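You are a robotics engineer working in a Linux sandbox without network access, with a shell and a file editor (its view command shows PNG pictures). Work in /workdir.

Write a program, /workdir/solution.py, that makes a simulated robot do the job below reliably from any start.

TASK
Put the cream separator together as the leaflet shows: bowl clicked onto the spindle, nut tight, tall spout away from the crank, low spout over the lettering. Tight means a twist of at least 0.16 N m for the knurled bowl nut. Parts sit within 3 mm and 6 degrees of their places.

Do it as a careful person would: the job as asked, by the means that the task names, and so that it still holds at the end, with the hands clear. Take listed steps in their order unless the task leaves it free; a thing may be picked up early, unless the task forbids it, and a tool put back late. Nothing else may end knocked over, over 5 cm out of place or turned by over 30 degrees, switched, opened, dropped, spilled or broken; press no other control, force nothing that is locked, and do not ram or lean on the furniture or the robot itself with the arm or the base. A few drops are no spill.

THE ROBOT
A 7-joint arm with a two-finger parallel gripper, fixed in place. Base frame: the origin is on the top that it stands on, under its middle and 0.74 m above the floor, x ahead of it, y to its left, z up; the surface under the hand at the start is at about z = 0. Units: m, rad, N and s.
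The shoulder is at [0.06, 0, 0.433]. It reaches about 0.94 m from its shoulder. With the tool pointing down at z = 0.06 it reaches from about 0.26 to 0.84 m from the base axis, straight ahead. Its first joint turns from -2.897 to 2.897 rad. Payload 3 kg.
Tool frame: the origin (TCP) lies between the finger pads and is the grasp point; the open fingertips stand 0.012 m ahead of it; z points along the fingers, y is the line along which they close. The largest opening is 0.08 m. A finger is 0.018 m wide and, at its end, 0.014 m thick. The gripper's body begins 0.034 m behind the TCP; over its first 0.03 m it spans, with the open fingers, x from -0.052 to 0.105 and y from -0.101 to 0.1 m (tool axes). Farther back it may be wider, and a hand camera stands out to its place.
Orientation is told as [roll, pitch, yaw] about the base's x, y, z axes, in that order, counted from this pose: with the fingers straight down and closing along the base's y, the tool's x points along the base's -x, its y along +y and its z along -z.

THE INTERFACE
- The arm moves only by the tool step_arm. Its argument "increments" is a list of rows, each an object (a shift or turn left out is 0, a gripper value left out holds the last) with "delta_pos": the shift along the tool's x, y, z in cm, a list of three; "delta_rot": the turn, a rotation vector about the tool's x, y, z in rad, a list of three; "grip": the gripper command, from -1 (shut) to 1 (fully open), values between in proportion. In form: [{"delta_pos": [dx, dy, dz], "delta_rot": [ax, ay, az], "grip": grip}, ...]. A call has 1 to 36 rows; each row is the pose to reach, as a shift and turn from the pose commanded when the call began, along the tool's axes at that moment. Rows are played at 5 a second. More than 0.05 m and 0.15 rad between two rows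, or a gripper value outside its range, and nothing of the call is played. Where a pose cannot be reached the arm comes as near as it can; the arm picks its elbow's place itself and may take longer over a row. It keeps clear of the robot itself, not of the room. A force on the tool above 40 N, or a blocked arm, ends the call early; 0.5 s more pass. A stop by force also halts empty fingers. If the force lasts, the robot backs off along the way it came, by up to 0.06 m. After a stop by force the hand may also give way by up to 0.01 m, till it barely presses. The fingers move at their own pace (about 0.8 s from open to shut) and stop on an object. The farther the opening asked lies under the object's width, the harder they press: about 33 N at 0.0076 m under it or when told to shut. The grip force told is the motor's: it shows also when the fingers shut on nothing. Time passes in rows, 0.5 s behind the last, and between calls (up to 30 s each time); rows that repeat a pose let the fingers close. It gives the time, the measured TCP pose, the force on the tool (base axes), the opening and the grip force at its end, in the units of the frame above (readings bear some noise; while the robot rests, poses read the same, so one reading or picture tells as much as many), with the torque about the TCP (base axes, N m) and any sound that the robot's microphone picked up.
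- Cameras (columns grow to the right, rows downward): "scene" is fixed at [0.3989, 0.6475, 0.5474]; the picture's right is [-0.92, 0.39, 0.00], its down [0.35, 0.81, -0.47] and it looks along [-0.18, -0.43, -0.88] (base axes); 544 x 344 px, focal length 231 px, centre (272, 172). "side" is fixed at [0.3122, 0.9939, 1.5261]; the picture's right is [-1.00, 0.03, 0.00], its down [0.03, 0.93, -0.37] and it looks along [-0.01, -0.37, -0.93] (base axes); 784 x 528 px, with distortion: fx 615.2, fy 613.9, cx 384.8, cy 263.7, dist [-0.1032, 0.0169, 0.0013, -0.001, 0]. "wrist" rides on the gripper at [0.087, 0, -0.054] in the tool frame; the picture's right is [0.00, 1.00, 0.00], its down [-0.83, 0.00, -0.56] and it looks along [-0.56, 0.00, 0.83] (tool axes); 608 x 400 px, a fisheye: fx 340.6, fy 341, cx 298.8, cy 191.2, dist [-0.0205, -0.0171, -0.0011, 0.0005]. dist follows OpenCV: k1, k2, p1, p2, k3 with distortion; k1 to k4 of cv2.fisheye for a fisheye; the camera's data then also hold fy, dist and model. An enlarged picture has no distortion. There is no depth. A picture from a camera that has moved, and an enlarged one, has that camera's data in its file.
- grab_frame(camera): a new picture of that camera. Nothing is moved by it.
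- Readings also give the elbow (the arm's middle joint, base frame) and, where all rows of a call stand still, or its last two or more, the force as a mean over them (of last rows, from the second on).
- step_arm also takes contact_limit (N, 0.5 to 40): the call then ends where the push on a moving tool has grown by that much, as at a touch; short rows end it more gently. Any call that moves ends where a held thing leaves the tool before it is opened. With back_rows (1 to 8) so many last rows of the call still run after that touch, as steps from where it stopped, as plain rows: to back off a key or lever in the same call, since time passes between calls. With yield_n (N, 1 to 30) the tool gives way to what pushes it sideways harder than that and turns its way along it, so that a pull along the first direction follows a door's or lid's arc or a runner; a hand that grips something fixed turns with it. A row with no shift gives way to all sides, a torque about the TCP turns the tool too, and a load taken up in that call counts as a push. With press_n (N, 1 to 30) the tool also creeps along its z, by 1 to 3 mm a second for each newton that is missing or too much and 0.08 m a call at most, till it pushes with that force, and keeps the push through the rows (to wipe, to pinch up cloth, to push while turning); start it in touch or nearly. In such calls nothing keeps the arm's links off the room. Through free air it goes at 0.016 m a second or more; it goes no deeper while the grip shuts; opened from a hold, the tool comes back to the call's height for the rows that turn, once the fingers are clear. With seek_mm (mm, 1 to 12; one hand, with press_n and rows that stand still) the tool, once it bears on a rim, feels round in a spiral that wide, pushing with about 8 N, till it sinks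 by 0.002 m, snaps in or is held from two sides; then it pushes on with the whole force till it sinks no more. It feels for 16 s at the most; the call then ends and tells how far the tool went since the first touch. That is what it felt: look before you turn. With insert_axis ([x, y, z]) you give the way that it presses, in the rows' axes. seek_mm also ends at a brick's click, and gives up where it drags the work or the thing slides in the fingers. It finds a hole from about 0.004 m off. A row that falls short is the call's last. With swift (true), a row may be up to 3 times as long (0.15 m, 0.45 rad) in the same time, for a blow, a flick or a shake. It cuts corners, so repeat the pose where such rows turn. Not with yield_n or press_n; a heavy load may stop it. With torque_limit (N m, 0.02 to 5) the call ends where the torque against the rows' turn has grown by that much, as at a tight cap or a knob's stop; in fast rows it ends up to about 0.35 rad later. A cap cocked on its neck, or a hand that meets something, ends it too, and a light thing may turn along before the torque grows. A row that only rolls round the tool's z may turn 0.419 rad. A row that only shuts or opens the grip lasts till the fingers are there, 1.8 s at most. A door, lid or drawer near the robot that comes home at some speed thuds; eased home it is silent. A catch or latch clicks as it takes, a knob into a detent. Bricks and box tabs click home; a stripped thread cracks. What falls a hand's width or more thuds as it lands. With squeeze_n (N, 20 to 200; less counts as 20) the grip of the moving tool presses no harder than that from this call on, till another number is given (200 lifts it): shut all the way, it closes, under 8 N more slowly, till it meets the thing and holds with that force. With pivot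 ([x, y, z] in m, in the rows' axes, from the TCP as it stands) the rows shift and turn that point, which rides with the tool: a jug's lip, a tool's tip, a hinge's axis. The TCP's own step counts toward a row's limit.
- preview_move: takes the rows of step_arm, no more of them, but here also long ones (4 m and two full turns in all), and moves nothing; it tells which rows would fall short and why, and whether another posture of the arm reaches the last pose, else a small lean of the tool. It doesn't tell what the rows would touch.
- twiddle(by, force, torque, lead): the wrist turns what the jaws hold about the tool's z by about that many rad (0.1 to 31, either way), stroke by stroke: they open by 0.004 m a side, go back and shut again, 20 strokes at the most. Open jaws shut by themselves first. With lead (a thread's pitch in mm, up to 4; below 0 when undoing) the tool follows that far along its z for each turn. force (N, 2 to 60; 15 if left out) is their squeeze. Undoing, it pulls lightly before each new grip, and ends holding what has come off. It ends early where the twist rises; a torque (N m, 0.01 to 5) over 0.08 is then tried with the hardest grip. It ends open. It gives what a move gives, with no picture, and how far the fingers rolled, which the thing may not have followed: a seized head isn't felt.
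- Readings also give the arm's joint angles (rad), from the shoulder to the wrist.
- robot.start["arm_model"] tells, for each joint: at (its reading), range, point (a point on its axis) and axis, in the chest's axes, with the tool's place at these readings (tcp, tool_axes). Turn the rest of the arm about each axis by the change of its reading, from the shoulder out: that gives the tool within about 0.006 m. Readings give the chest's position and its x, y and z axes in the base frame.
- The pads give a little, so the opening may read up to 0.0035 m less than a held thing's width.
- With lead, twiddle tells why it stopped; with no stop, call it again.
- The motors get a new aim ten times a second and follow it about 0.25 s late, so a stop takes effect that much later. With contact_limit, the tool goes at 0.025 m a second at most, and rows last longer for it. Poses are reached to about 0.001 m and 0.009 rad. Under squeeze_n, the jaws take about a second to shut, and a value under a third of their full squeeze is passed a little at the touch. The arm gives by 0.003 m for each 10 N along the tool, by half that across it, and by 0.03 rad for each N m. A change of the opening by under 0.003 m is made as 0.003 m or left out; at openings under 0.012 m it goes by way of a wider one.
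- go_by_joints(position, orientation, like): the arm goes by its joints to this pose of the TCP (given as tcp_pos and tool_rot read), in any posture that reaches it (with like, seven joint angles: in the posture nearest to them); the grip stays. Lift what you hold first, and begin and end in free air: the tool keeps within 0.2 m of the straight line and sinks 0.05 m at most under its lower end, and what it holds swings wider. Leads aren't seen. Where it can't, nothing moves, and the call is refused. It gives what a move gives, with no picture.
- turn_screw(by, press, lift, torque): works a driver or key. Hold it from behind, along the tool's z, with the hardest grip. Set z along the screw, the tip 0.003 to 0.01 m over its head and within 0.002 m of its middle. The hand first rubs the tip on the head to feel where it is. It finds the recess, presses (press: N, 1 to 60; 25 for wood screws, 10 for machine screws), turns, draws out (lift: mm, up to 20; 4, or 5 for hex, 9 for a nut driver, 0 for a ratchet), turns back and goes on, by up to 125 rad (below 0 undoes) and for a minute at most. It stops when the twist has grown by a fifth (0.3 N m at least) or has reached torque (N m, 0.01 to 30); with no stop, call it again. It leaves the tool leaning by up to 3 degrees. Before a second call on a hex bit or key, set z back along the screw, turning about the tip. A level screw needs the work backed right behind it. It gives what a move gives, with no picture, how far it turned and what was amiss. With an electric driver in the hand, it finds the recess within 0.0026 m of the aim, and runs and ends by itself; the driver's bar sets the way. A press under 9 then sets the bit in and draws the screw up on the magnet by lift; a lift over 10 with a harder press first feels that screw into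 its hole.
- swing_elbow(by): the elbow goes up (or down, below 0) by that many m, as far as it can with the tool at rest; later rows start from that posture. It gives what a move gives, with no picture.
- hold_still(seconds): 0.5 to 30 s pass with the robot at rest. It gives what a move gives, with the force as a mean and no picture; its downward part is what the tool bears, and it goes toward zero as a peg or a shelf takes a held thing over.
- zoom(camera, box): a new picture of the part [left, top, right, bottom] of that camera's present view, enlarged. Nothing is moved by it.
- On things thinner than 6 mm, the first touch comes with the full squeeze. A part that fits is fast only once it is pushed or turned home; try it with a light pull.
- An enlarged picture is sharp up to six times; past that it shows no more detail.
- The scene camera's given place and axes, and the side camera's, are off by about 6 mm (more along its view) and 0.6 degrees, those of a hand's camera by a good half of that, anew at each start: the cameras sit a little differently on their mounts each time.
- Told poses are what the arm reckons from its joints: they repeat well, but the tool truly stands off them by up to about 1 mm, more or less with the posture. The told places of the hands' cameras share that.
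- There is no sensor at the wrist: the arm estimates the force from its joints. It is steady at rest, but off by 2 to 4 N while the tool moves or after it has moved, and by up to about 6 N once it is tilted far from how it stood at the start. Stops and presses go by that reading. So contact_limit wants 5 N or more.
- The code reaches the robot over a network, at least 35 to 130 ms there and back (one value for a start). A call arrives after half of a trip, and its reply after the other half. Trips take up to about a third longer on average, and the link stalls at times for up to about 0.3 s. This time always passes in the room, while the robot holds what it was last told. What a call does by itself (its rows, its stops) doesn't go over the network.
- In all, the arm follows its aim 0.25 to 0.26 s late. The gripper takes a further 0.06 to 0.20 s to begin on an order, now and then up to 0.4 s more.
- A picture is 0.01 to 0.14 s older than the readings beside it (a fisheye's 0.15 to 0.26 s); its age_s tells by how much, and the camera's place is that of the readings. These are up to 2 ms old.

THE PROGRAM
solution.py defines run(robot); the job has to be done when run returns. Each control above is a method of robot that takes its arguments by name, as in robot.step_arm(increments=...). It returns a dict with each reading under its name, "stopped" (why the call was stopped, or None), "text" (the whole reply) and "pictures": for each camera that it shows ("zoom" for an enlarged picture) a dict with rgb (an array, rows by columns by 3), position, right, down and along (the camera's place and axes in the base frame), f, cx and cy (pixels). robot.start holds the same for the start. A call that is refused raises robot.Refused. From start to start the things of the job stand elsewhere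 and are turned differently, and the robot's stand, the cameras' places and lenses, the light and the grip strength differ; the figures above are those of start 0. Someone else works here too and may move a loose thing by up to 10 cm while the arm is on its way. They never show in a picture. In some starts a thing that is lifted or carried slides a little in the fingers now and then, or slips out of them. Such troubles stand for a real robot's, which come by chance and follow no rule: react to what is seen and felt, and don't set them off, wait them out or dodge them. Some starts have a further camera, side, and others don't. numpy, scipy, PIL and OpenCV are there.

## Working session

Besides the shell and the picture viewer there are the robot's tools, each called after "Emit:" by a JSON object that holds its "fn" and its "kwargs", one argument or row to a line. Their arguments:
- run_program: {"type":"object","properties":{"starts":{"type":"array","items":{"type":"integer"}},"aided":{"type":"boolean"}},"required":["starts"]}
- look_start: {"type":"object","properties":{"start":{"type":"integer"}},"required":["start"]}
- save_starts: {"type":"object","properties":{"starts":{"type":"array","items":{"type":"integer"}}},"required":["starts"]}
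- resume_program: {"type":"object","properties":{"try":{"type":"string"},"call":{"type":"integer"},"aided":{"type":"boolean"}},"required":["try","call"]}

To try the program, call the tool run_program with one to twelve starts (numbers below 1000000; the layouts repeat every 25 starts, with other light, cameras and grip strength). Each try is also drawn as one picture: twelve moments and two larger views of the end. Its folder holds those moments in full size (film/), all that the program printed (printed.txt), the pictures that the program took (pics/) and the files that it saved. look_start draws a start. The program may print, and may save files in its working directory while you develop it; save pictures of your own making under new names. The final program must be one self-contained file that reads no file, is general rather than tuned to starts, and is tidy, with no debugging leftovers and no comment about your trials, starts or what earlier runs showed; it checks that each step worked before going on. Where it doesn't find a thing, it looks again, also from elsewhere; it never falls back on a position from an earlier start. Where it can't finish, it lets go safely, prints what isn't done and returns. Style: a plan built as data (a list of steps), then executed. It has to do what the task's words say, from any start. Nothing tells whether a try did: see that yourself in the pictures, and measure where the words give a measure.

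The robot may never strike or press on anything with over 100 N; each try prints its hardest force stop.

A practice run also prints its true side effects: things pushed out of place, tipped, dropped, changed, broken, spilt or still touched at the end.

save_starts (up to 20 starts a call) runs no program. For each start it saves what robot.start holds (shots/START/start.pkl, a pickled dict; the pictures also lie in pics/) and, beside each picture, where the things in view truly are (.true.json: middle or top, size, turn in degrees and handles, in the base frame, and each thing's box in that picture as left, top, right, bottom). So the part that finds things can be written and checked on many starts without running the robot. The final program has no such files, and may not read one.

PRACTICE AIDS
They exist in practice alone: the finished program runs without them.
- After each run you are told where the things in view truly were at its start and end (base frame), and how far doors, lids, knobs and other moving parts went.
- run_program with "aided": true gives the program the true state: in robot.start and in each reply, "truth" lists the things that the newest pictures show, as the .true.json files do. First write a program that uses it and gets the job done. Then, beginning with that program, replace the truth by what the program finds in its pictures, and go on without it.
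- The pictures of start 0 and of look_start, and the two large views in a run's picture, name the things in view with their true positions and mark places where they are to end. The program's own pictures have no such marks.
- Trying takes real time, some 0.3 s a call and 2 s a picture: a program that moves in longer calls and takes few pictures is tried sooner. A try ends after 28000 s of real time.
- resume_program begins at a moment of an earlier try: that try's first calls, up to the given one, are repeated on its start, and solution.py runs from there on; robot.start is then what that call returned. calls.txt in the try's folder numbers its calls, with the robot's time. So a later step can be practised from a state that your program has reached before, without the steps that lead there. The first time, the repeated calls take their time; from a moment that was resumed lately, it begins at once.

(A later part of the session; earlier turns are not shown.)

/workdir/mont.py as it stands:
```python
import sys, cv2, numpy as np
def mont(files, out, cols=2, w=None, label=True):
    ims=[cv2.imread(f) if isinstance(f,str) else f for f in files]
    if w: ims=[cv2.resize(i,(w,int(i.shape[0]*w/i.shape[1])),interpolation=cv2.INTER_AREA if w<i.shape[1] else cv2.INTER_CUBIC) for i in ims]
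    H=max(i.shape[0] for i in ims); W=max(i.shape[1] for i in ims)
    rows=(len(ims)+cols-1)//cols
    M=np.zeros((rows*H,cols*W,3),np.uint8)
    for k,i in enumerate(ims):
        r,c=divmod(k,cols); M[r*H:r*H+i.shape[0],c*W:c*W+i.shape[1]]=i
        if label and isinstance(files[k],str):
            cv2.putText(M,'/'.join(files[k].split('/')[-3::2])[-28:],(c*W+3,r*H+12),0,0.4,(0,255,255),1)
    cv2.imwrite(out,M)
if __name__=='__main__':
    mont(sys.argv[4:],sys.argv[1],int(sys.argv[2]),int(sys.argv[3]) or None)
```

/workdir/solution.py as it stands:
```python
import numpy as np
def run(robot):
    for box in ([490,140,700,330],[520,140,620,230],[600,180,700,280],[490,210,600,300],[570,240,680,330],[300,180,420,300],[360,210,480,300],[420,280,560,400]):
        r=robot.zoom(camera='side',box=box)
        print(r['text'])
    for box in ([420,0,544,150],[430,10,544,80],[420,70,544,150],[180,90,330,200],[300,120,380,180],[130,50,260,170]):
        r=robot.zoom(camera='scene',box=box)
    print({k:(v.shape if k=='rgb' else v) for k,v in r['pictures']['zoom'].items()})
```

View /workdir/tmp/a.png

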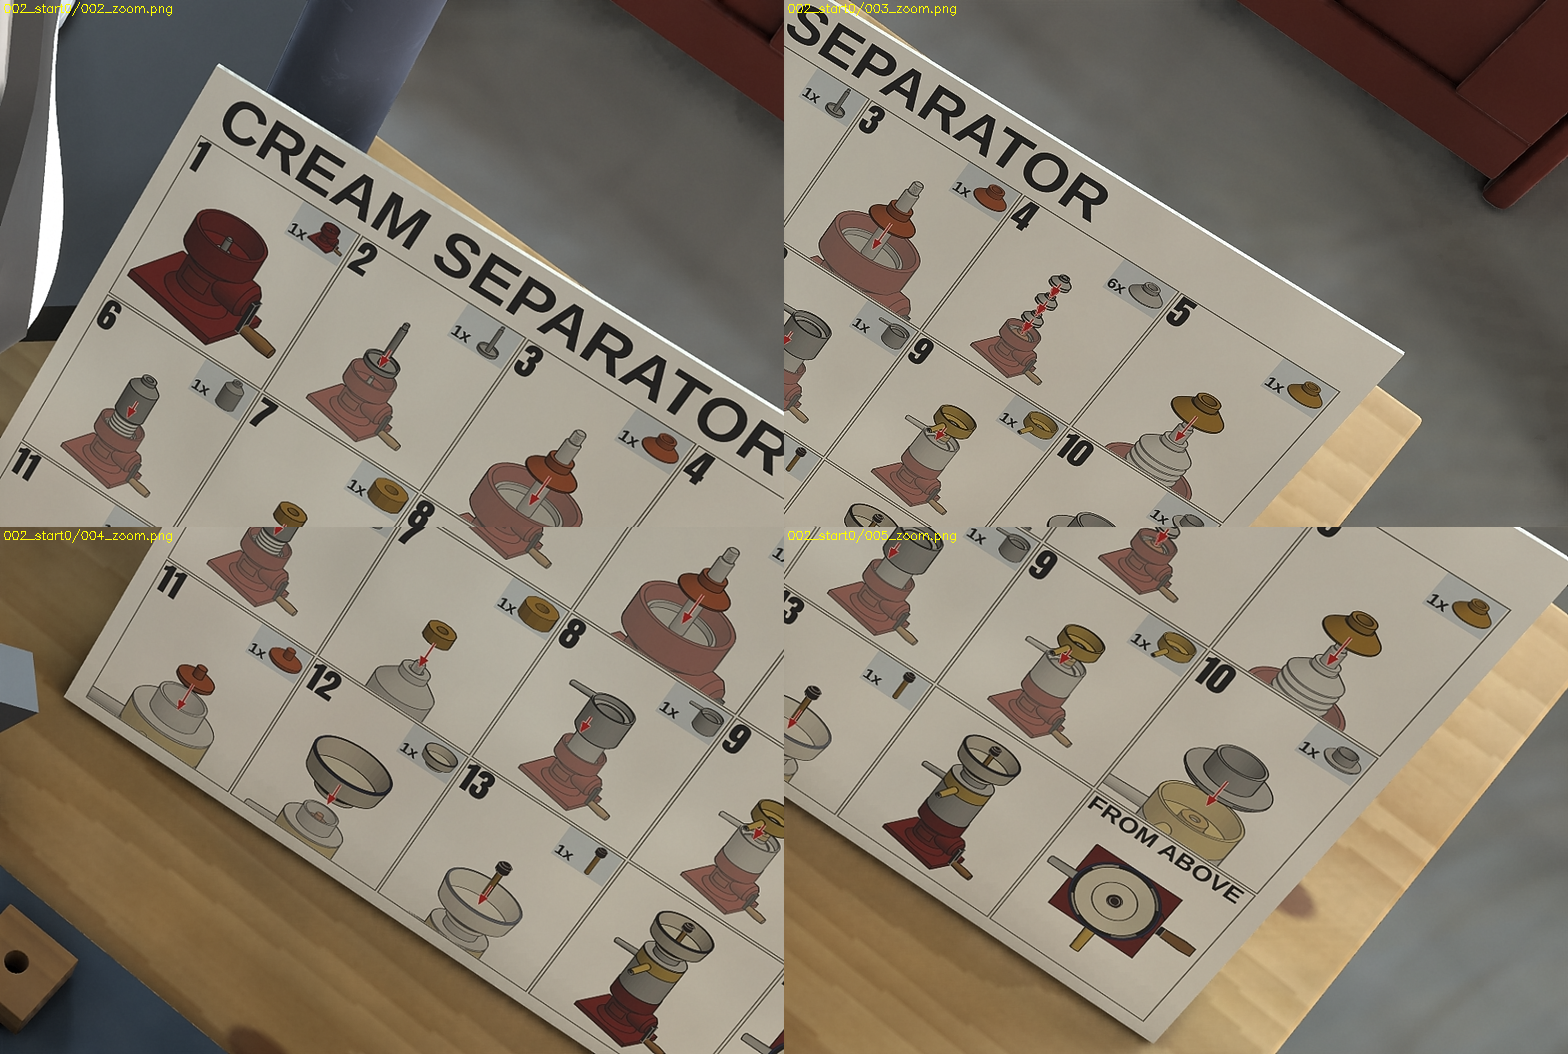

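View /workdir/tmp/b.png

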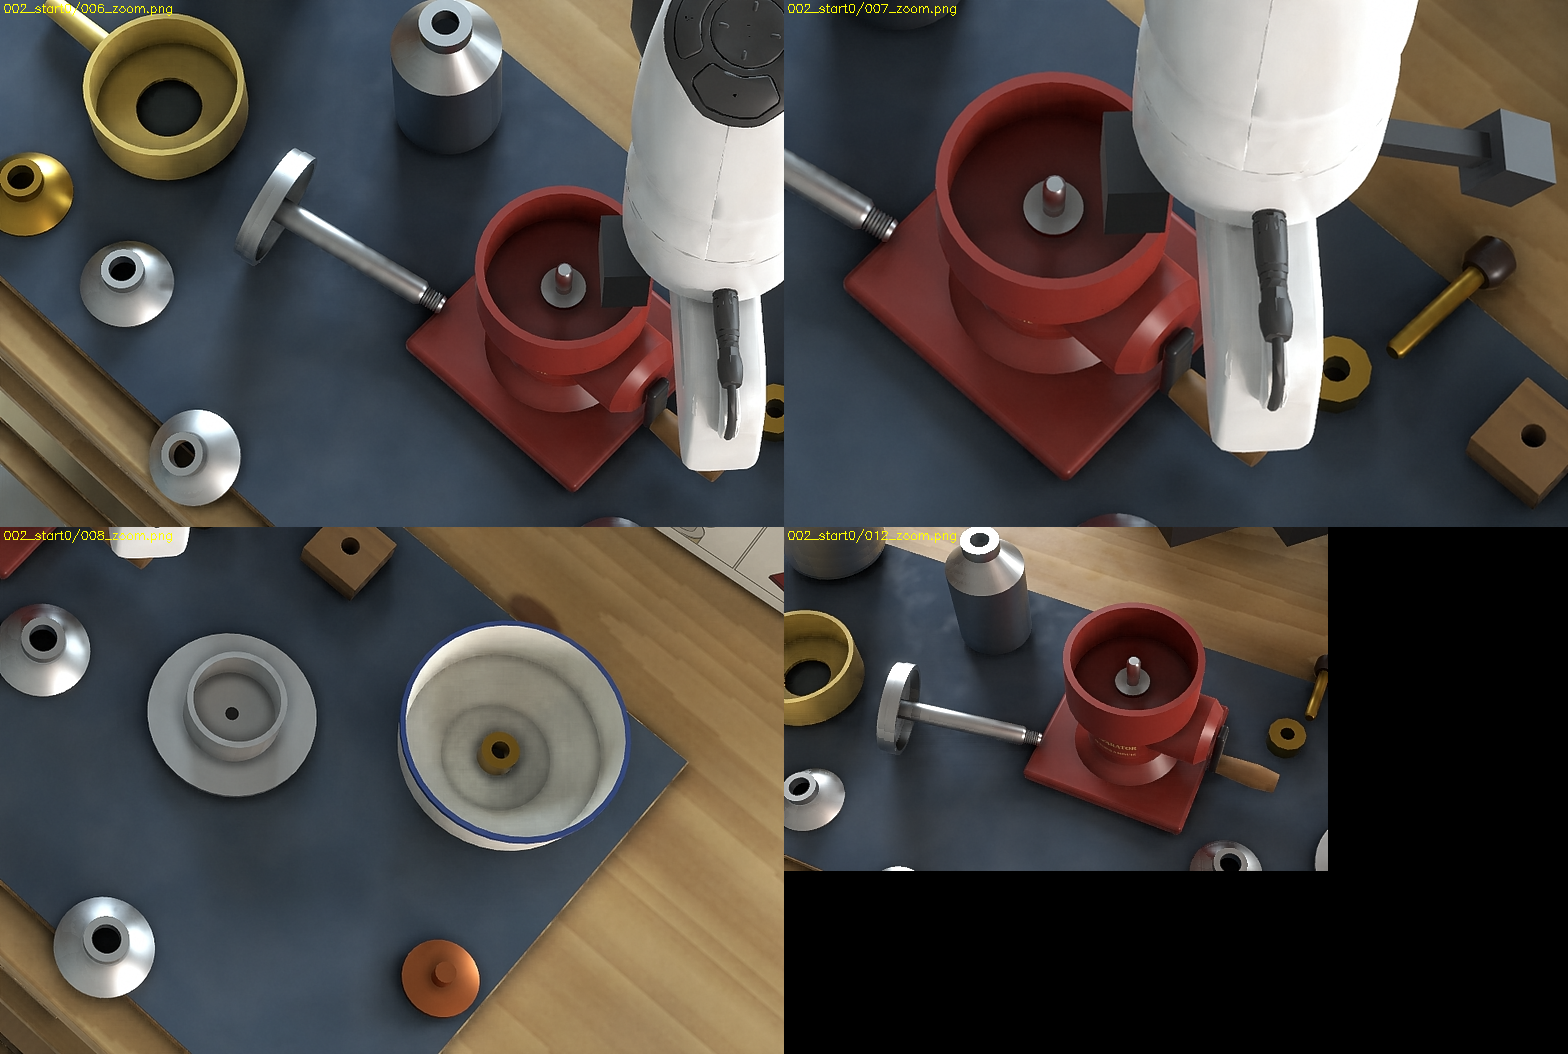

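```bash
cd /workdir; python3 - <<'E'
import json,glob
for i in range(20):
    T={}
    best=[]
    for c in ('side','scene','wrist'):
        try: t=json.load(open(f'shots/{i}/pics/000_{c}.true.json'))['things']
        except: continue
        for a in t:
            T[(a['name'],tuple(a['centre']))]=a
    print('---',i,len(T))
    print('; '.join(f"{a['name'].split()[-1] if 'spout' not in a['name'] else a['name'].split()[0]}{'*' if 'brass' in a['name'] else ''} {a['centre'][0]:.2f},{a['centre'][1]:.2f},{a['centre'][2]:.3f}"+(f" T{a['tilt']}" if a['tilt'] else '') for a in T.values()))
E
python3 - <<'E'
import cv2,json,numpy as np,sys
sys.path.insert(0,'/workdir')
from mont import mont
ims=[]
for i in range(20):
    im=cv2.imread(f'/workdir/shots/{i}/pics/000_side.png')
    t=json.load(open(f'/workdir/shots/{i}/pics/000_side.true.json'))['things']
    b=np.array([a['box'] for a in t]); x0,y0=b[:,:2].min(0)-40; x1,y1=b[:,2:].max(0)+40
    c=im[max(0,y0):y1,max(0,x0):x1]
    s=min(520/c.shape[1],400/c.shape[0]); c=cv2.resize(c,None,fx=s,fy=s,interpolation=cv2.INTER_CUBIC)
    cv2.putText(c,str(i),(5,20),0,0.7,(0,255,255),2)
    ims.append(c)
mont(ims[:9],'/workdir/tmp/a.png',3); mont(ims[9:18],'/workdir/tmp/b.png',3)
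E
```

```text
--- 0 16
distributor 0.72,0.14,0.012; disc 0.52,0.31,0.022; disc 0.37,0.54,0.021 T19; disc 0.48,0.43,0.021 T19; disc 0.23,0.50,0.022; disc 0.29,0.59,0.022; disc 0.20,0.68,0.022; disc* 0.58,0.25,0.023; hood 0.32,0.19,0.064; tall 0.45,0.01,0.054; low 0.51,0.17,0.031; chamber 0.12,0.55,0.030; float 0.01,0.71,0.023; tank -0.04,0.58,0.044; stopper 0.07,0.38,0.017 T100; bottom 0.38,0.31,0.040 T99
--- 1 16
distributor 0.54,-0.06,0.018 T15; disc 0.48,0.20,0.022; disc 0.40,0.27,0.022; disc 0.37,0.35,0.022; disc 0.05,0.27,0.022; disc 0.28,0.44,0.022; disc 0.16,0.52,0.022; disc* 0.54,0.14,0.023; hood 0.22,-0.01,0.034 T90; tall 0.40,-0.13,0.052 T8; low 0.48,0.07,0.031; chamber 0.10,0.38,0.030; float 0.01,0.71,0.013; tank -0.07,0.47,0.044; stopper -0.01,0.32,0.018 T85; bottom 0.36,0.17,0.073
--- 2 16
distributor 0.71,0.07,0.012; disc 0.55,0.28,0.022; disc 0.52,0.37,0.022; disc 0.43,0.43,0.022; disc 0.34,0.47,0.022; disc 0.30,0.53,0.022; disc 0.23,0.59,0.022; disc* 0.61,0.21,0.023; hood 0.36,0.13,0.064; tall 0.42,-0.03,0.048 T15; low 0.55,0.14,0.031; chamber 0.16,0.42,0.030; float 0.00,0.72,0.013; tank 0.03,0.53,0.044; stopper 0.08,0.36,0.016 T98; bottom 0.43,0.24,0.073
--- 3 16
distributor 0.54,-0.34,0.012; disc 0.58,-0.10,0.022; disc 0.57,-0.00,0.022; disc 0.62,0.09,0.022; disc 0.60,0.21,0.022; disc 0.62,0.34,0.022; disc 0.48,0.25,0.022; disc* 0.58,-0.18,0.023; hood 0.32,-0.02,0.064; tall 0.26,-0.20,0.047 T9; low 0.48,-0.19,0.031; chamber 0.47,0.35,0.030; float 0.58,0.61,0.013; tank 0.39,0.48,0.044; stopper 0.29,0.27,0.040; bottom 0.48,0.01,0.033 T106
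--- 4 16
distributor 0.22,-0.64,0.022; disc 0.34,-0.50,0.022; disc 0.41,-0.42,0.022; disc 0.52,-0.38,0.022; disc 0.58,-0.26,0.022; disc 0.38,-0.06,0.022; disc 0.66,-0.21,0.022; disc* 0.28,-0.54,0.023; hood 0.24,-0.24,0.064; tall 0.10,-0.39,0.054; low 0.21,-0.48,0.031; chamber 0.54,-0.08,0.030; float 0.83,-0.05,0.023; tank 0.68,0.04,0.044; stopper 0.48,-0.00,0.050; bottom 0.31,-0.36,0.073
--- 5 16
distributor 0.64,0.03,0.018 T14; disc 0.55,0.28,0.022; disc 0.50,0.35,0.022; disc 0.42,0.40,0.022; disc 0.40,0.49,0.022; disc 0.30,0.53,0.022; disc 0.26,0.63,0.022; disc* 0.61,0.21,0.023; hood 0.28,0.17,0.064; tall 0.50,-0.01,0.054; low 0.55,0.14,0.031; chamber 0.14,0.47,0.030; float 0.05,0.77,0.013; tank 0.01,0.57,0.044; stopper 0.06,0.36,0.040; bottom 0.43,0.24,0.073
--- 6 16
distributor 0.50,-0.28,0.018 T15; disc 0.54,-0.04,0.022; disc 0.54,0.04,0.022; disc 0.54,0.14,0.022; disc 0.51,0.23,0.022; disc 0.54,0.32,0.022; disc 0.56,0.47,0.022; disc* 0.54,-0.14,0.023; hood 0.28,0.05,0.064; tall 0.28,-0.16,0.054; low 0.43,-0.14,0.031; chamber 0.43,0.39,0.030; float 0.40,0.65,0.013; tank 0.34,0.54,0.044; stopper 0.22,0.35,0.009 T84; bottom 0.41,0.02,0.033 T106
--- 7 16
distributor 0.72,0.14,0.022; disc 0.55,0.28,0.022; disc 0.49,0.34,0.022; disc 0.46,0.44,0.022; disc 0.33,0.53,0.022; disc 0.25,0.46,0.022; disc 0.25,0.63,0.022; disc* 0.61,0.21,0.023; hood 0.32,0.13,0.064; tall 0.43,-0.05,0.046 T16; low 0.55,0.14,0.031; chamber 0.15,0.51,0.030; float 0.09,0.72,0.023; tank 0.00,0.54,0.044; stopper 0.06,0.35,0.009 T84; bottom 0.43,0.24,0.073
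--- 8 16
distributor 0.62,0.12,0.022; disc 0.45,0.24,0.022; disc 0.41,0.32,0.022; disc 0.32,0.37,0.022; disc 0.27,0.44,0.022; disc 0.21,0.50,0.022; disc 0.14,0.58,0.022; disc* 0.51,0.18,0.023; hood 0.24,0.10,0.064; tall 0.38,-0.10,0.052 T10; low 0.44,0.10,0.031; chamber 0.06,0.39,0.030; float 0.00,0.73,0.023; tank -0.04,0.52,0.044; stopper -0.12,0.34,0.009 T84; bottom 0.31,0.18,0.033 T106
--- 9 16
distributor 0.57,-0.23,0.022; disc 0.54,-0.04,0.022; disc 0.54,0.04,0.022; disc 0.27,0.13,0.022; disc 0.57,0.22,0.022; disc 0.57,0.33,0.022; disc 0.58,0.42,0.022; disc* 0.54,-0.14,0.023; hood 0.26,0.01,0.064; tall 0.27,-0.22,0.055 T9; low 0.43,-0.14,0.031; chamber 0.41,0.38,0.030; float 0.48,0.66,0.013; tank 0.38,0.54,0.044; stopper 0.24,0.31,0.013 T94; bottom 0.38,0.01,0.033 T106
--- 10 16
distributor 0.68,0.19,0.022; disc 0.52,0.31,0.022; disc 0.43,0.37,0.022; disc 0.08,0.36,0.022; disc 0.30,0.49,0.022; disc 0.37,0.42,0.022; disc 0.19,0.64,0.022; disc* 0.58,0.25,0.023; hood 0.33,0.18,0.064; tall 0.38,-0.01,0.047 T10; low 0.51,0.17,0.031; chamber 0.14,0.52,0.030; float -0.01,0.76,0.013; tank -0.04,0.58,0.044; stopper 0.06,0.39,0.017 T81; bottom 0.40,0.28,0.073
--- 11 16
distributor 0.63,0.18,0.019 T16; disc 0.50,0.35,0.022; disc 0.45,0.42,0.022; disc 0.36,0.51,0.022; disc 0.29,0.54,0.022; disc 0.23,0.61,0.022; disc 0.17,0.68,0.022; disc* 0.54,0.28,0.023; hood 0.27,0.26,0.064; tall 0.35,0.03,0.046 T15; low 0.48,0.21,0.031; chamber 0.10,0.57,0.030; float 0.06,0.77,0.023; tank -0.07,0.61,0.044; stopper 0.02,0.45,0.019 T84; bottom 0.36,0.31,0.073
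--- 12 16
distributor 0.69,0.13,0.012; disc 0.48,0.28,0.022; disc 0.42,0.34,0.022; disc 0.35,0.40,0.022; disc 0.27,0.44,0.022; disc 0.06,0.35,0.022; disc 0.21,0.54,0.022; disc* 0.54,0.21,0.023; hood 0.24,0.13,0.064; tall 0.38,0.05,0.054; low 0.48,0.14,0.031; chamber 0.08,0.51,0.030; float 0.02,0.74,0.023; tank -0.07,0.54,0.044; stopper -0.00,0.38,0.019 T85; bottom 0.36,0.24,0.073
--- 13 16
distributor 0.63,0.20,0.022; disc 0.48,0.35,0.022; disc 0.42,0.41,0.022; disc 0.37,0.50,0.022; disc 0.25,0.52,0.022; disc 0.27,0.62,0.022; disc 0.14,0.73,0.022; disc* 0.54,0.28,0.023; hood 0.27,0.26,0.064; tall 0.36,0.04,0.051 T7; low 0.48,0.21,0.031; chamber 0.08,0.58,0.030; float -0.01,0.76,0.023; tank -0.07,0.61,0.044; stopper 0.01,0.45,0.018 T84; bottom 0.36,0.31,0.073
--- 14 16
distributor 0.67,0.05,0.012; disc 0.55,0.28,0.022; disc 0.49,0.34,0.022; disc 0.45,0.42,0.022; disc 0.36,0.47,0.022; disc 0.34,0.54,0.022; disc 0.22,0.58,0.022; disc* 0.61,0.21,0.023; hood 0.28,0.12,0.061 T15; tall 0.46,-0.01,0.054; low 0.55,0.14,0.031; chamber 0.15,0.50,0.030; float 0.07,0.78,0.013; tank 0.00,0.54,0.044; stopper 0.04,0.42,0.018 T83; bottom 0.43,0.24,0.073
--- 15 16
distributor 0.48,-0.23,0.018 T13; disc 0.58,0.01,0.022; disc 0.62,0.10,0.022; disc 0.32,0.15,0.022; disc 0.61,0.26,0.022; disc 0.62,0.36,0.022; disc 0.58,0.46,0.022; disc* 0.58,-0.09,0.023; hood 0.31,-0.01,0.064; tall 0.31,-0.18,0.054; low 0.48,-0.09,0.031; chamber 0.46,0.39,0.030; float 0.61,0.64,0.023; tank 0.45,0.60,0.044; stopper 0.33,0.37,0.018 T83; bottom 0.47,0.07,0.073
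--- 16 16
distributor 0.69,0.11,0.012; disc 0.52,0.31,0.022; disc 0.45,0.38,0.022; disc 0.39,0.44,0.022; disc 0.33,0.50,0.022; disc 0.26,0.57,0.022; disc 0.23,0.68,0.021 T20; disc* 0.58,0.25,0.023; hood 0.30,0.15,0.064; tall 0.43,0.02,0.054; low 0.51,0.17,0.031; chamber 0.17,0.50,0.030; float 0.00,0.78,0.013; tank -0.04,0.58,0.044; stopper 0.04,0.41,0.018 T83; bottom 0.40,0.34,0.033 T106
--- 17 16
distributor 0.45,-0.34,0.012; disc 0.58,-0.10,0.022; disc 0.62,-0.00,0.022; disc 0.33,0.26,0.022; disc 0.61,0.17,0.022; disc 0.60,0.30,0.022; disc 0.60,0.39,0.022; disc* 0.58,-0.18,0.023; hood 0.31,-0.06,0.064; tall 0.26,-0.20,0.046 T9; low 0.48,-0.19,0.031; chamber 0.47,0.35,0.030; float 0.60,0.47,0.023; tank 0.46,0.50,0.044; stopper 0.30,0.36,0.014 T95; bottom 0.49,-0.04,0.033 T106
--- 18 16
distributor 0.66,-0.04,0.012; disc 0.55,0.20,0.022; disc 0.50,0.29,0.022; disc 0.45,0.36,0.022; disc 0.36,0.40,0.022; disc 0.32,0.48,0.022; disc 0.18,0.59,0.022; disc* 0.61,0.14,0.023; hood 0.32,0.09,0.064; tall 0.39,-0.08,0.048 T11; low 0.55,0.07,0.031; chamber 0.15,0.44,0.030; float 0.06,0.65,0.023; tank 0.00,0.47,0.044; stopper 0.09,0.27,0.016 T98; bottom 0.41,0.21,0.040 T99
--- 19 16
distributor 0.60,0.02,0.012; disc 0.45,0.24,0.022; disc 0.40,0.32,0.022; disc 0.33,0.39,0.022; disc 0.25,0.43,0.022; disc 0.04,0.34,0.022; disc 0.12,0.59,0.022; disc* 0.51,0.18,0.023; hood 0.23,0.07,0.064; tall 0.30,-0.08,0.046 T10; low 0.44,0.10,0.031; chamber 0.11,0.43,0.030; float -0.02,0.75,0.013; tank -0.11,0.51,0.044; stopper -0.05,0.31,0.040; bottom 0.33,0.20,0.073Traceback (most recent call last):
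  File "<stdin>", line 8, in <module>
KeyError: 'box'
```

View /workdir/tmp/a.png

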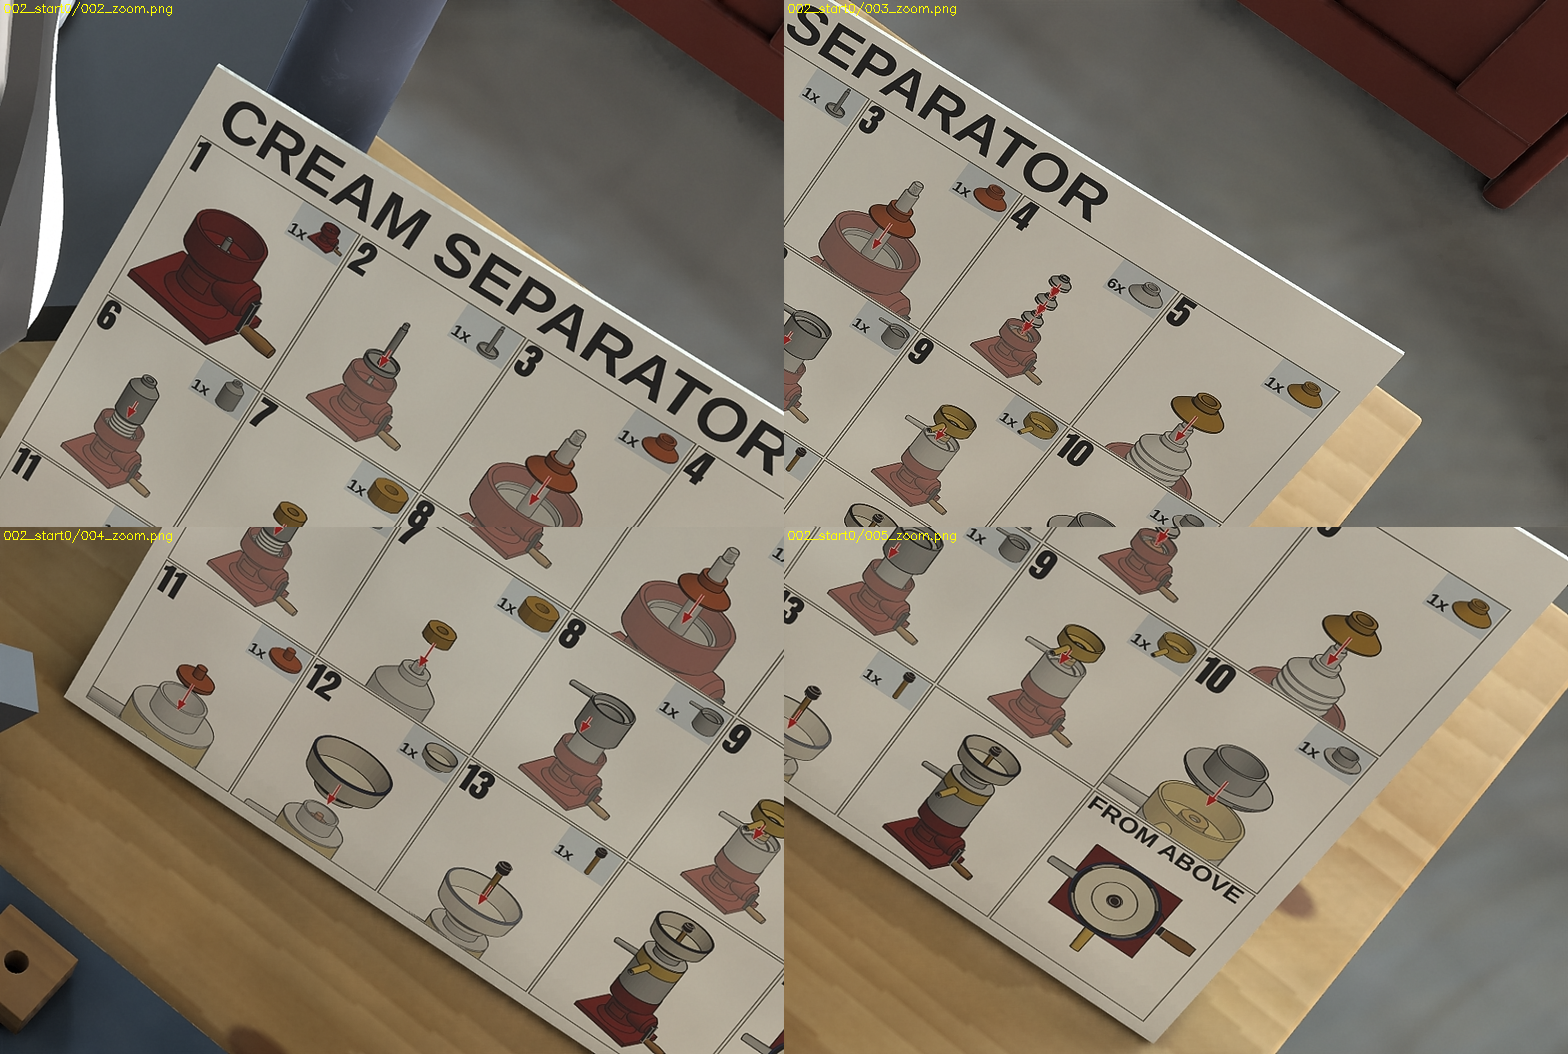

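```bash
cd /workdir; python3 - <<'E'
import cv2,json,numpy as np,sys
sys.path.insert(0,'/workdir')
from mont import mont
ims=[]
for i in range(20):
    im=cv2.imread(f'/workdir/shots/{i}/pics/000_side.png')
    t=json.load(open(f'/workdir/shots/{i}/pics/000_side.true.json'))['things']
    b=np.array([a['box'] for a in t if 'box' in a]); x0,y0=b[:,:2].min(0)-40; x1,y1=b[:,2:].max(0)+40
    c=im[max(0,y0):y1,max(0,x0):x1]
    s=min(500/c.shape[1],380/c.shape[0]); c=cv2.resize(c,None,fx=s,fy=s,interpolation=cv2.INTER_CUBIC)
    cv2.putText(c,str(i),(5,20),0,0.7,(0,255,255),2)
    ims.append(c)
mont(ims[1:10],'/workdir/tmp/a.png',3); mont(ims[10:19],'/workdir/tmp/b.png',3)
E
```

```text
(no output)
```

View /workdir/tmp/a.png

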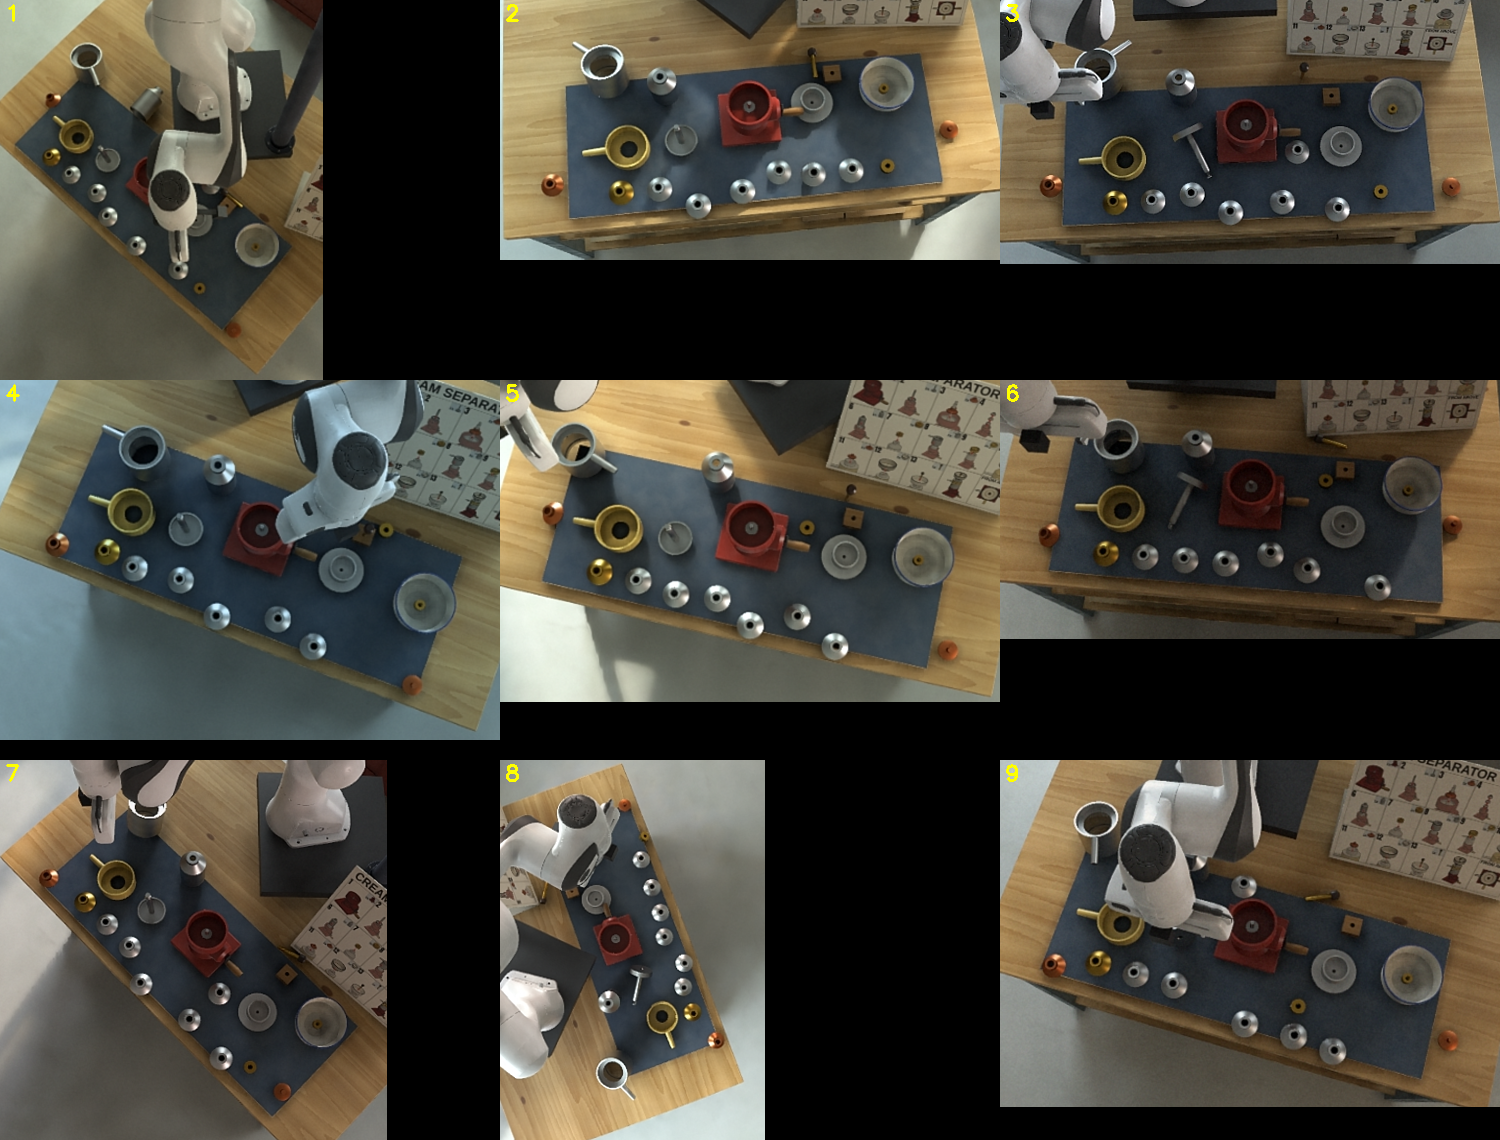

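```bash
cd /workdir; mkdir -p dev; cat > dev/base0.py <<'E'
import numpy as np, time, pickle, math
from scipy.spatial.transform import Rotation as Rot
R0=np.diag([-1.,1,-1])
def rot_of(rpy): return Rot.from_euler('xyz',rpy).as_matrix()@R0
def rpy_of(R): return Rot.from_matrix(R@R0).as_euler('xyz')
def down(yaw,tilt=0.):
    return Rot.from_euler('z',yaw).as_matrix()@Rot.from_euler('y',tilt).as_matrix()@R0
class Arm:
    def __init__(s,robot):
        s.r=robot; s.last=robot.start; s.p=np.array(s.last['tcp_pos']); s.R=rot_of(s.last['tool_rot']); s.log=[]
    def take(s,r):
        s.last=r; return r
    def sync(s):
        s.p=np.array(s.last['tcp_pos']); s.R=rot_of(s.last['tool_rot'])
    def move(s,p=None,R=None,grip=None,step=0.045,astep=0.14,hold=0,**kw):
        p=s.p if p is None else np.array(p,float); R=s.R if R is None else R
        while True:
            d=s.R.T@(p-s.p); w=Rot.from_matrix(s.R.T@R).as_rotvec()
            n=max(1,math.ceil(np.linalg.norm(d)/step),math.ceil(np.linalg.norm(w)/astep))
            m=min(n,36-hold)
            rows=[dict(delta_pos=(100*d*k/n).tolist(),delta_rot=(w*k/n).tolist()) for k in range(1,m+1)]
            rows+= [dict(rows[-1]) for _ in range(hold)]
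            if grip is not None:
                for r in rows: r['grip']=grip
            r=s.take(s.r.step_arm(increments=rows,**kw))
            s.p=s.p+s.R@d*m/n; s.R=s.R@Rot.from_rotvec(w*m/n).as_matrix()
            if r['stopped']:
                s.sync(); return r
            if m==n: return r
    def show(s,tag=''):
        r=s.last
        print(tag,'t',r['clock'],'p',r['tcp_pos'],'err mm',np.round(1000*(np.array(r['tcp_pos'])-s.p),1),'rot',r['tool_rot'],'F',r['force'],'M',r['moment'],'gap',r['finger_gap'],r['finger_force'],r['stopped'])
E
cat > dev/e1.py <<'E'
def run(robot):
    a=Arm(robot)
    print(robot.start.keys())
    T=robot.start['truth']
    print(type(T), len(T))
    t0=time.time()
    r=a.move([0.33,0.33,0.3],down(0.78)); print(time.time()-t0,r['text'],r.keys(),r['pictures'].keys()); a.show()
    t0=time.time()
    r=robot.grab_frame(camera='wrist'); print(time.time()-t0,r['text'],r.keys(),r['pictures'].keys(),{k:v for k,v in r['pictures']['wrist'].items() if k!='rgb'})
    t0=time.time()
    r=robot.zoom(camera='wrist',box=[200,100,400,300]); print(time.time()-t0,r['text'],{k:(v.shape if k=='rgb' else v) for k,v in r['pictures']['zoom'].items()})
    r=robot.zoom(camera='wrist',box=[0,0,608,400]); print(time.time()-t0,r['text'],{k:(v.shape if k=='rgb' else v) for k,v in r['pictures']['zoom'].items()})
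    r=robot.zoom(camera='wrist',box=[50,250,200,350]); print(time.time()-t0,r['text'],{k:(v.shape if k=='rgb' else v) for k,v in r['pictures']['zoom'].items()})
    r=robot.preview_move(increments=[dict(delta_pos=[0,0,10],delta_rot=[0,0,3.0])]); print(r)
    r=robot.hold_still(seconds=0.5); print(r['text'])
    t0=time.time()
    r=robot.go_by_joints(position=[0.4,0.3,0.35],orientation=[0,0.6,0.78]); print(time.time()-t0,r['text'])
    r=robot.grab_frame(camera='wrist')
    r=robot.grab_frame(camera='scene')
    r=robot.grab_frame(camera='side')
E
cat dev/base0.py dev/e1.py > solution.py
```

```text
(no output)
```

Emit:
{"fn": "run_program", "kwargs": {
  "starts": [5],
  "aided": true
}}

```text
start 5: the program ran to its end; ended at 7 s after 11 calls; force stops 0; side effects: none; picture: runs/003_start5/film.png
truly, at the start (base frame, m): copper distributor middle [0.64, 0.034, 0.018], turned 162.0 degrees; skimming disc middle [0.552, 0.276, 0.022], turned 135.0 degrees; skimming disc middle [0.496, 0.346, 0.022], turned 102.0 degrees; skimming disc middle [0.424, 0.403, 0.022], turned 135.0 degrees; skimming disc middle [0.395, 0.492, 0.022], turned 76.0 degrees; skimming disc middle [0.297, 0.53, 0.022], turned 135.0 degrees; skimming disc middle [0.262, 0.63, 0.022], turned 149.0 degrees; brass top disc middle [0.615, 0.212, 0.023], turned 135.0 degrees; bowl hood middle [0.275, 0.173, 0.064], turned 142.0 degrees; tall milk spout middle [0.498, -0.011, 0.054], turned 116.0 degrees; low cream spout middle [0.547, 0.138, 0.031], turned -45.0 degrees; float chamber middle [0.138, 0.474, 0.03], turned -41.0 degrees; copper float middle [0.053, 0.773, 0.013], turned -55.0 degrees; milk tank middle [0.005, 0.569, 0.044], turned 122.0 degrees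; tank stopper middle [0.055, 0.363, 0.04], turned 177.0 degrees; bowl bottom middle [0.431, 0.24, 0.073], turned 135.0 degrees
truly, at the end (base frame, m): copper distributor middle [0.64, 0.034, 0.018], turned 162.0 degrees; skimming disc middle [0.552, 0.276, 0.022], turned 135.0 degrees; skimming disc middle [0.496, 0.346, 0.022], turned 102.0 degrees; skimming disc middle [0.424, 0.403, 0.022], turned 135.0 degrees; skimming disc middle [0.395, 0.492, 0.022], turned 76.0 degrees; skimming disc middle [0.297, 0.53, 0.022], turned 135.0 degrees; skimming disc middle [0.262, 0.63, 0.022], turned 149.0 degrees; brass top disc middle [0.615, 0.212, 0.023], turned 135.0 degrees; bowl hood middle [0.275, 0.173, 0.064], turned 142.0 degrees; tall milk spout middle [0.498, -0.011, 0.054], turned 116.0 degrees; low cream spout middle [0.547, 0.138, 0.031], turned -45.0 degrees; float chamber middle [0.138, 0.474, 0.03], turned -41.0 degrees; copper float middle [0.053, 0.773, 0.013], turned -55.0 degrees; milk tank middle [0.005, 0.569, 0.044], turned 122.0 degrees; tank stopper middle [0.055, 0.363, 0.04], turned 177.0 degrees; bowl bottom middle [0.431, 0.24, 0.073], turned 135.0 degrees
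yaw': 135.0, 'tilt': 0, 'foot_top_z': [0.01, 0.034]}, {'name': 'skimming disc', 'centre': [0.262, 0.63, 0.022], 'size': [0.058, 0.055, 0.024], 'yaw': 149.0, 'tilt': 0, 'foot_top_z': [0.01, 0.034]}, {'name': 'brass top disc', 'centre': [0.615, 0.212, 0.023], 'size': [0.058, 0.055, 0.025], 'yaw': 135.0, 'tilt': 0, 'foot_top_z': [0.01, 0.035]}, {'name': 'bowl hood', 'centre': [0.275, 0.173, 0.064], 'size': [0.068, 0.068, 0.108], 'yaw': 142.0, 'tilt': 0, 'foot_top_z': [0.01, 0.118], 'handles': [[0.275, 0.173, 0.113]]}, {'name': 'tall milk spout', 'centre': [0.498, -0.011, 0.054], 'size': [0.158, 0.1, 0.087], 'yaw': 116.0, 'tilt': 0, 'foot_top_z': [0.01, 0.097], 'handles': [[0.532, -0.08, 0.091]]}, {'name': 'low cream spout', 'centre': [0.547, 0.138, 0.031], 'size': [0.158, 0.1, 0.041], 'yaw': -45.0, 'tilt': 0, 'foot_top_z': [0.01, 0.051], 'handles': [[0.492, 0.192, 0.045]]}, {'name': 'float chamber', 'centre': [0.138, 0.474, 0.03], 'size': [0.1, 0.1, 0.039], 'yaw': -41.0, 'tilt': 0, 'foot_top_z': [0.01, 0.049], 'handles': [[0.138, 0.474, 0.037]]}, {'name': 'copper float', 'centre': [0.053, 0.773, 0.013], 'size': [0.044, 0.044, 0.025], 'yaw': -55.0, 'tilt': 0, 'foot_top_z': [0.0, 0.025]}, {'name': 'milk tank', 'centre': [0.005, 0.569, 0.044], 'size': [0.13, 0.13, 0.068], 'yaw': 122.0, 'tilt': 0, 'foot_top_z': [0.01, 0.078], 'handles': [[0.059, 0.602, 0.072]]}, {'name': 'tank stopper', 'centre': [0.055, 0.363, 0.04], 'size': [0.022, 0.022, 0.08], 'yaw': 177.0, 'tilt': 0, 'foot_top_z': [0.0, 0.08]}, {'name': 'bowl bottom', 'centre': [0.431, 0.24, 0.073], 'size': [0.076, 0.076, 0.126], 'yaw': 135.0, 'tilt': 0, 'foot_top_z': [0.01, 0.136], 'handles': [[0.431, 0.24, 0.08]]}], 'pictures': {}}
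clock: 4.4
tcp_pos: [0.3309, 0.3289, 0.3002]
tool_rot: [0.001, 0.002, 0.777]
force: [-0.5, -0.4, -0.7]
mean force: [-0.43, -0.46, -0.8]
moment: [-0.03, -0.07, 0.03]
finger_gap: 0.08
finger_force: 0.0
joint angles: [0.466, -0.159, 0.426, 2.618, 0.108, 0.672, 0.026]
elbow: [0.066, 0.0411, 0.757]
chest position: [0.0001, 0.0001, 0.4329]
chest axes: [[1.0, 0.0, 0.0], [0.0, 1.0, 0.0], [0.0, 0.0, 1.0]]
2.0762276649475098 clock: 7.1
tcp_pos: [0.3996, 0.2997, 0.3499]
tool_rot: [-0.002, 0.599, 0.778]
force: [-0.8, -1.6, -1.3]
moment: [0.09, -0.04, -0.07]
finger_gap: 0.08
finger_force: 0.1
joint angles: [0.777, 0.178, -0.044, 2.019, -0.021, 1.541, -0.04]
elbow: [0.1599, 0.094, 0.7291]
chest position: [0.0001, 0.0001, 0.4329]
chest axes: [[1.0, 0.0, 0.0], [0.0, 1.0, 0.0], [0.0, 0.0, 1.0]]
```

```bash
cd /workdir; cut -c1-700 runs/003_start5/printed.txt | grep -v '^\(chest\|elbow\|moment\|finger_\)' | head -70; ls runs/003_start5/pics; cat runs/003_start5/calls.txt
```

```text
dict_keys(['stopped', 'text', 'clock', 'tcp_pos', 'tool_rot', 'force', 'moment', 'finger_gap', 'finger_force', 'joint angles', 'elbow', 'chest position', 'chest axes', 'truth', 'pictures', 'arm_model'])
<class 'list'> 16
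2.4299025535583496 clock: 2.9
tcp_pos: [0.3309, 0.3288, 0.3001]
tool_rot: [0.001, 0.002, 0.777]
force: [-0.4, -0.5, -0.8]
joint angles: [0.466, -0.159, 0.426, 2.618, 0.108, 0.672, 0.024]
joints allow a turn about the tool's z of: [2.094, -3.665]
 t 2.9 p [0.3309, 0.3288, 0.3001] err mm [ 0.9 -1.2  0.1] rot [0.001, 0.002, 0.777] F [-0.4, -0.5, -0.8] M [-0.02, -0.07, 0.02] gap 0.08 0.0 None
1.2757060527801514 taken dict_keys(['stopped', 'text', 'taken', 'truth', 'pictures']) dict_keys(['wrist']) {'position': array([0.269 , 0.2683, 0.3539]), 'right': array([-0.7008,  0.7133,  0.0022]), 'down': array([0.592 , 0.58  , 0.5596]), 'along': array([ 0.3979,  0.3934, -0.8288]), 'f': 340.6, 'cx': 298.8, 'cy': 191.2, 'fy': 341.0, 'dist': array([-0.0205, -0.0171, -0.0011,  0.0005]), 'model': 'fisheye', 'age_s': 0.225}
0.8498055934906006 2.83 times; it has an f, cx and cy of its own {'position': array([0.269 , 0.2683, 0.3539]), 'right': array([-0.7008,  0.7133,  0.0021]), 'down': array([0.5919, 0.5801, 0.5597]), 'along': array([ 0.398 ,  0.3934, -0.8287]), 'f': 965.1, 'cx': 300.0, 'cy': 275.4, 'age_s': 0.238, 'rgb': (608, 608, 3)}
1.7300300598144531 0.42 times; it has an f, cx and cy of its own {'position': array([0.269 , 0.2683, 0.354 ]), 'right': array([-0.7009,  0.7133,  0.002 ]), 'down': array([0.5918, 0.5801, 0.5597]), 'along': array([ 0.3981,  0.3934, -0.8287]), 'f': 141.7, 'cx': 303.8, 'cy': 303.8, 'age_s': 0.217, 'rgb': (608, 608, 3)}
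2.4803082942962646 2.41 times; it has an f, cx and cy of its own {'position': array([0.269 , 0.2683, 0.354 ]), 'right': array([-0.7009,  0.7132,  0.0019]), 'down': array([0.5918, 0.5802, 0.5597]), 'along': array([ 0.3981,  0.3934, -0.8287]), 'f': 821.8, 'cx': 856.4, 'cy': -42.9, 'age_s': 0.23, 'rgb': (608, 608, 3)}
{'stopped': None, 'text': "would fall short: row 1 (row 1: the arm would meet the robot's body; short by 0.007 m and 0.227 rad; another posture of the arm reaches the last pose)", 'would fall short': "row 1 (row 1: the arm would meet the robot's body; short by 0.007 m and 0.227 rad; another posture of the arm reaches the last pose)", 'truth': [{'name': 'copper distributor', 'centre': [0.64, 0.034, 0.018], 'size': [0.054, 0.054, 0.024], 'yaw': 162.0, 'tilt': 14, 'foot_top_z': [-0.002, 0.038]}, {'name': 'skimming disc', 'centre': [0.552, 0.276, 0.022], 'size': [0.058, 0.055, 0.024], 'yaw': 135.0, 'tilt': 0, 'foot_top_z': [0.01, 0.034]}, {'name': 'skimming disc', 'centre': [0.496, 0.346, 0.022]
clock: 4.4
tcp_pos: [0.3309, 0.3289, 0.3002]
tool_rot: [0.001, 0.002, 0.777]
force: [-0.5, -0.4, -0.7]
mean force: [-0.43, -0.46, -0.8]
joint angles: [0.466, -0.159, 0.426, 2.618, 0.108, 0.672, 0.026]
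2.0762276649475098 clock: 7.1
tcp_pos: [0.3996, 0.2997, 0.3499]
tool_rot: [-0.002, 0.599, 0.778]
force: [-0.8, -1.6, -1.3]
joint angles: [0.777, 0.178, -0.044, 2.019, -0.021, 1.541, -0.04]
000_scene.json
000_scene.png
000_side.json
000_side.png
000_wrist.json
000_wrist.png
002_wrist.json
002_wrist.png
003_zoom.json
003_zoom.png
004_zoom.json
004_zoom.png
005_zoom.json
005_zoom.png
010_wrist.json
010_wrist.png
011_scene.json
011_scene.png
012_side.json
012_side.png
1 2.9 s step_arm
2 3.0 s grab_frame
3 3.1 s zoom
4 3.2 s zoom
5 3.2 s zoom
6 3.3 s preview_move
7 4.4 s hold_still
8 7.1 s go_by_joints
9 7.2 s grab_frame
10 7.2 s grab_frame
11 7.3 s grab_frame
```

```bash
cd /workdir; python3 mont.py tmp/a.png 2 0 runs/003_start5/pics/002_wrist.png runs/003_start5/pics/010_wrist.png runs/003_start5/pics/005_zoom.png runs/003_start5/pics/011_scene.png
```

```text
(no output)
```

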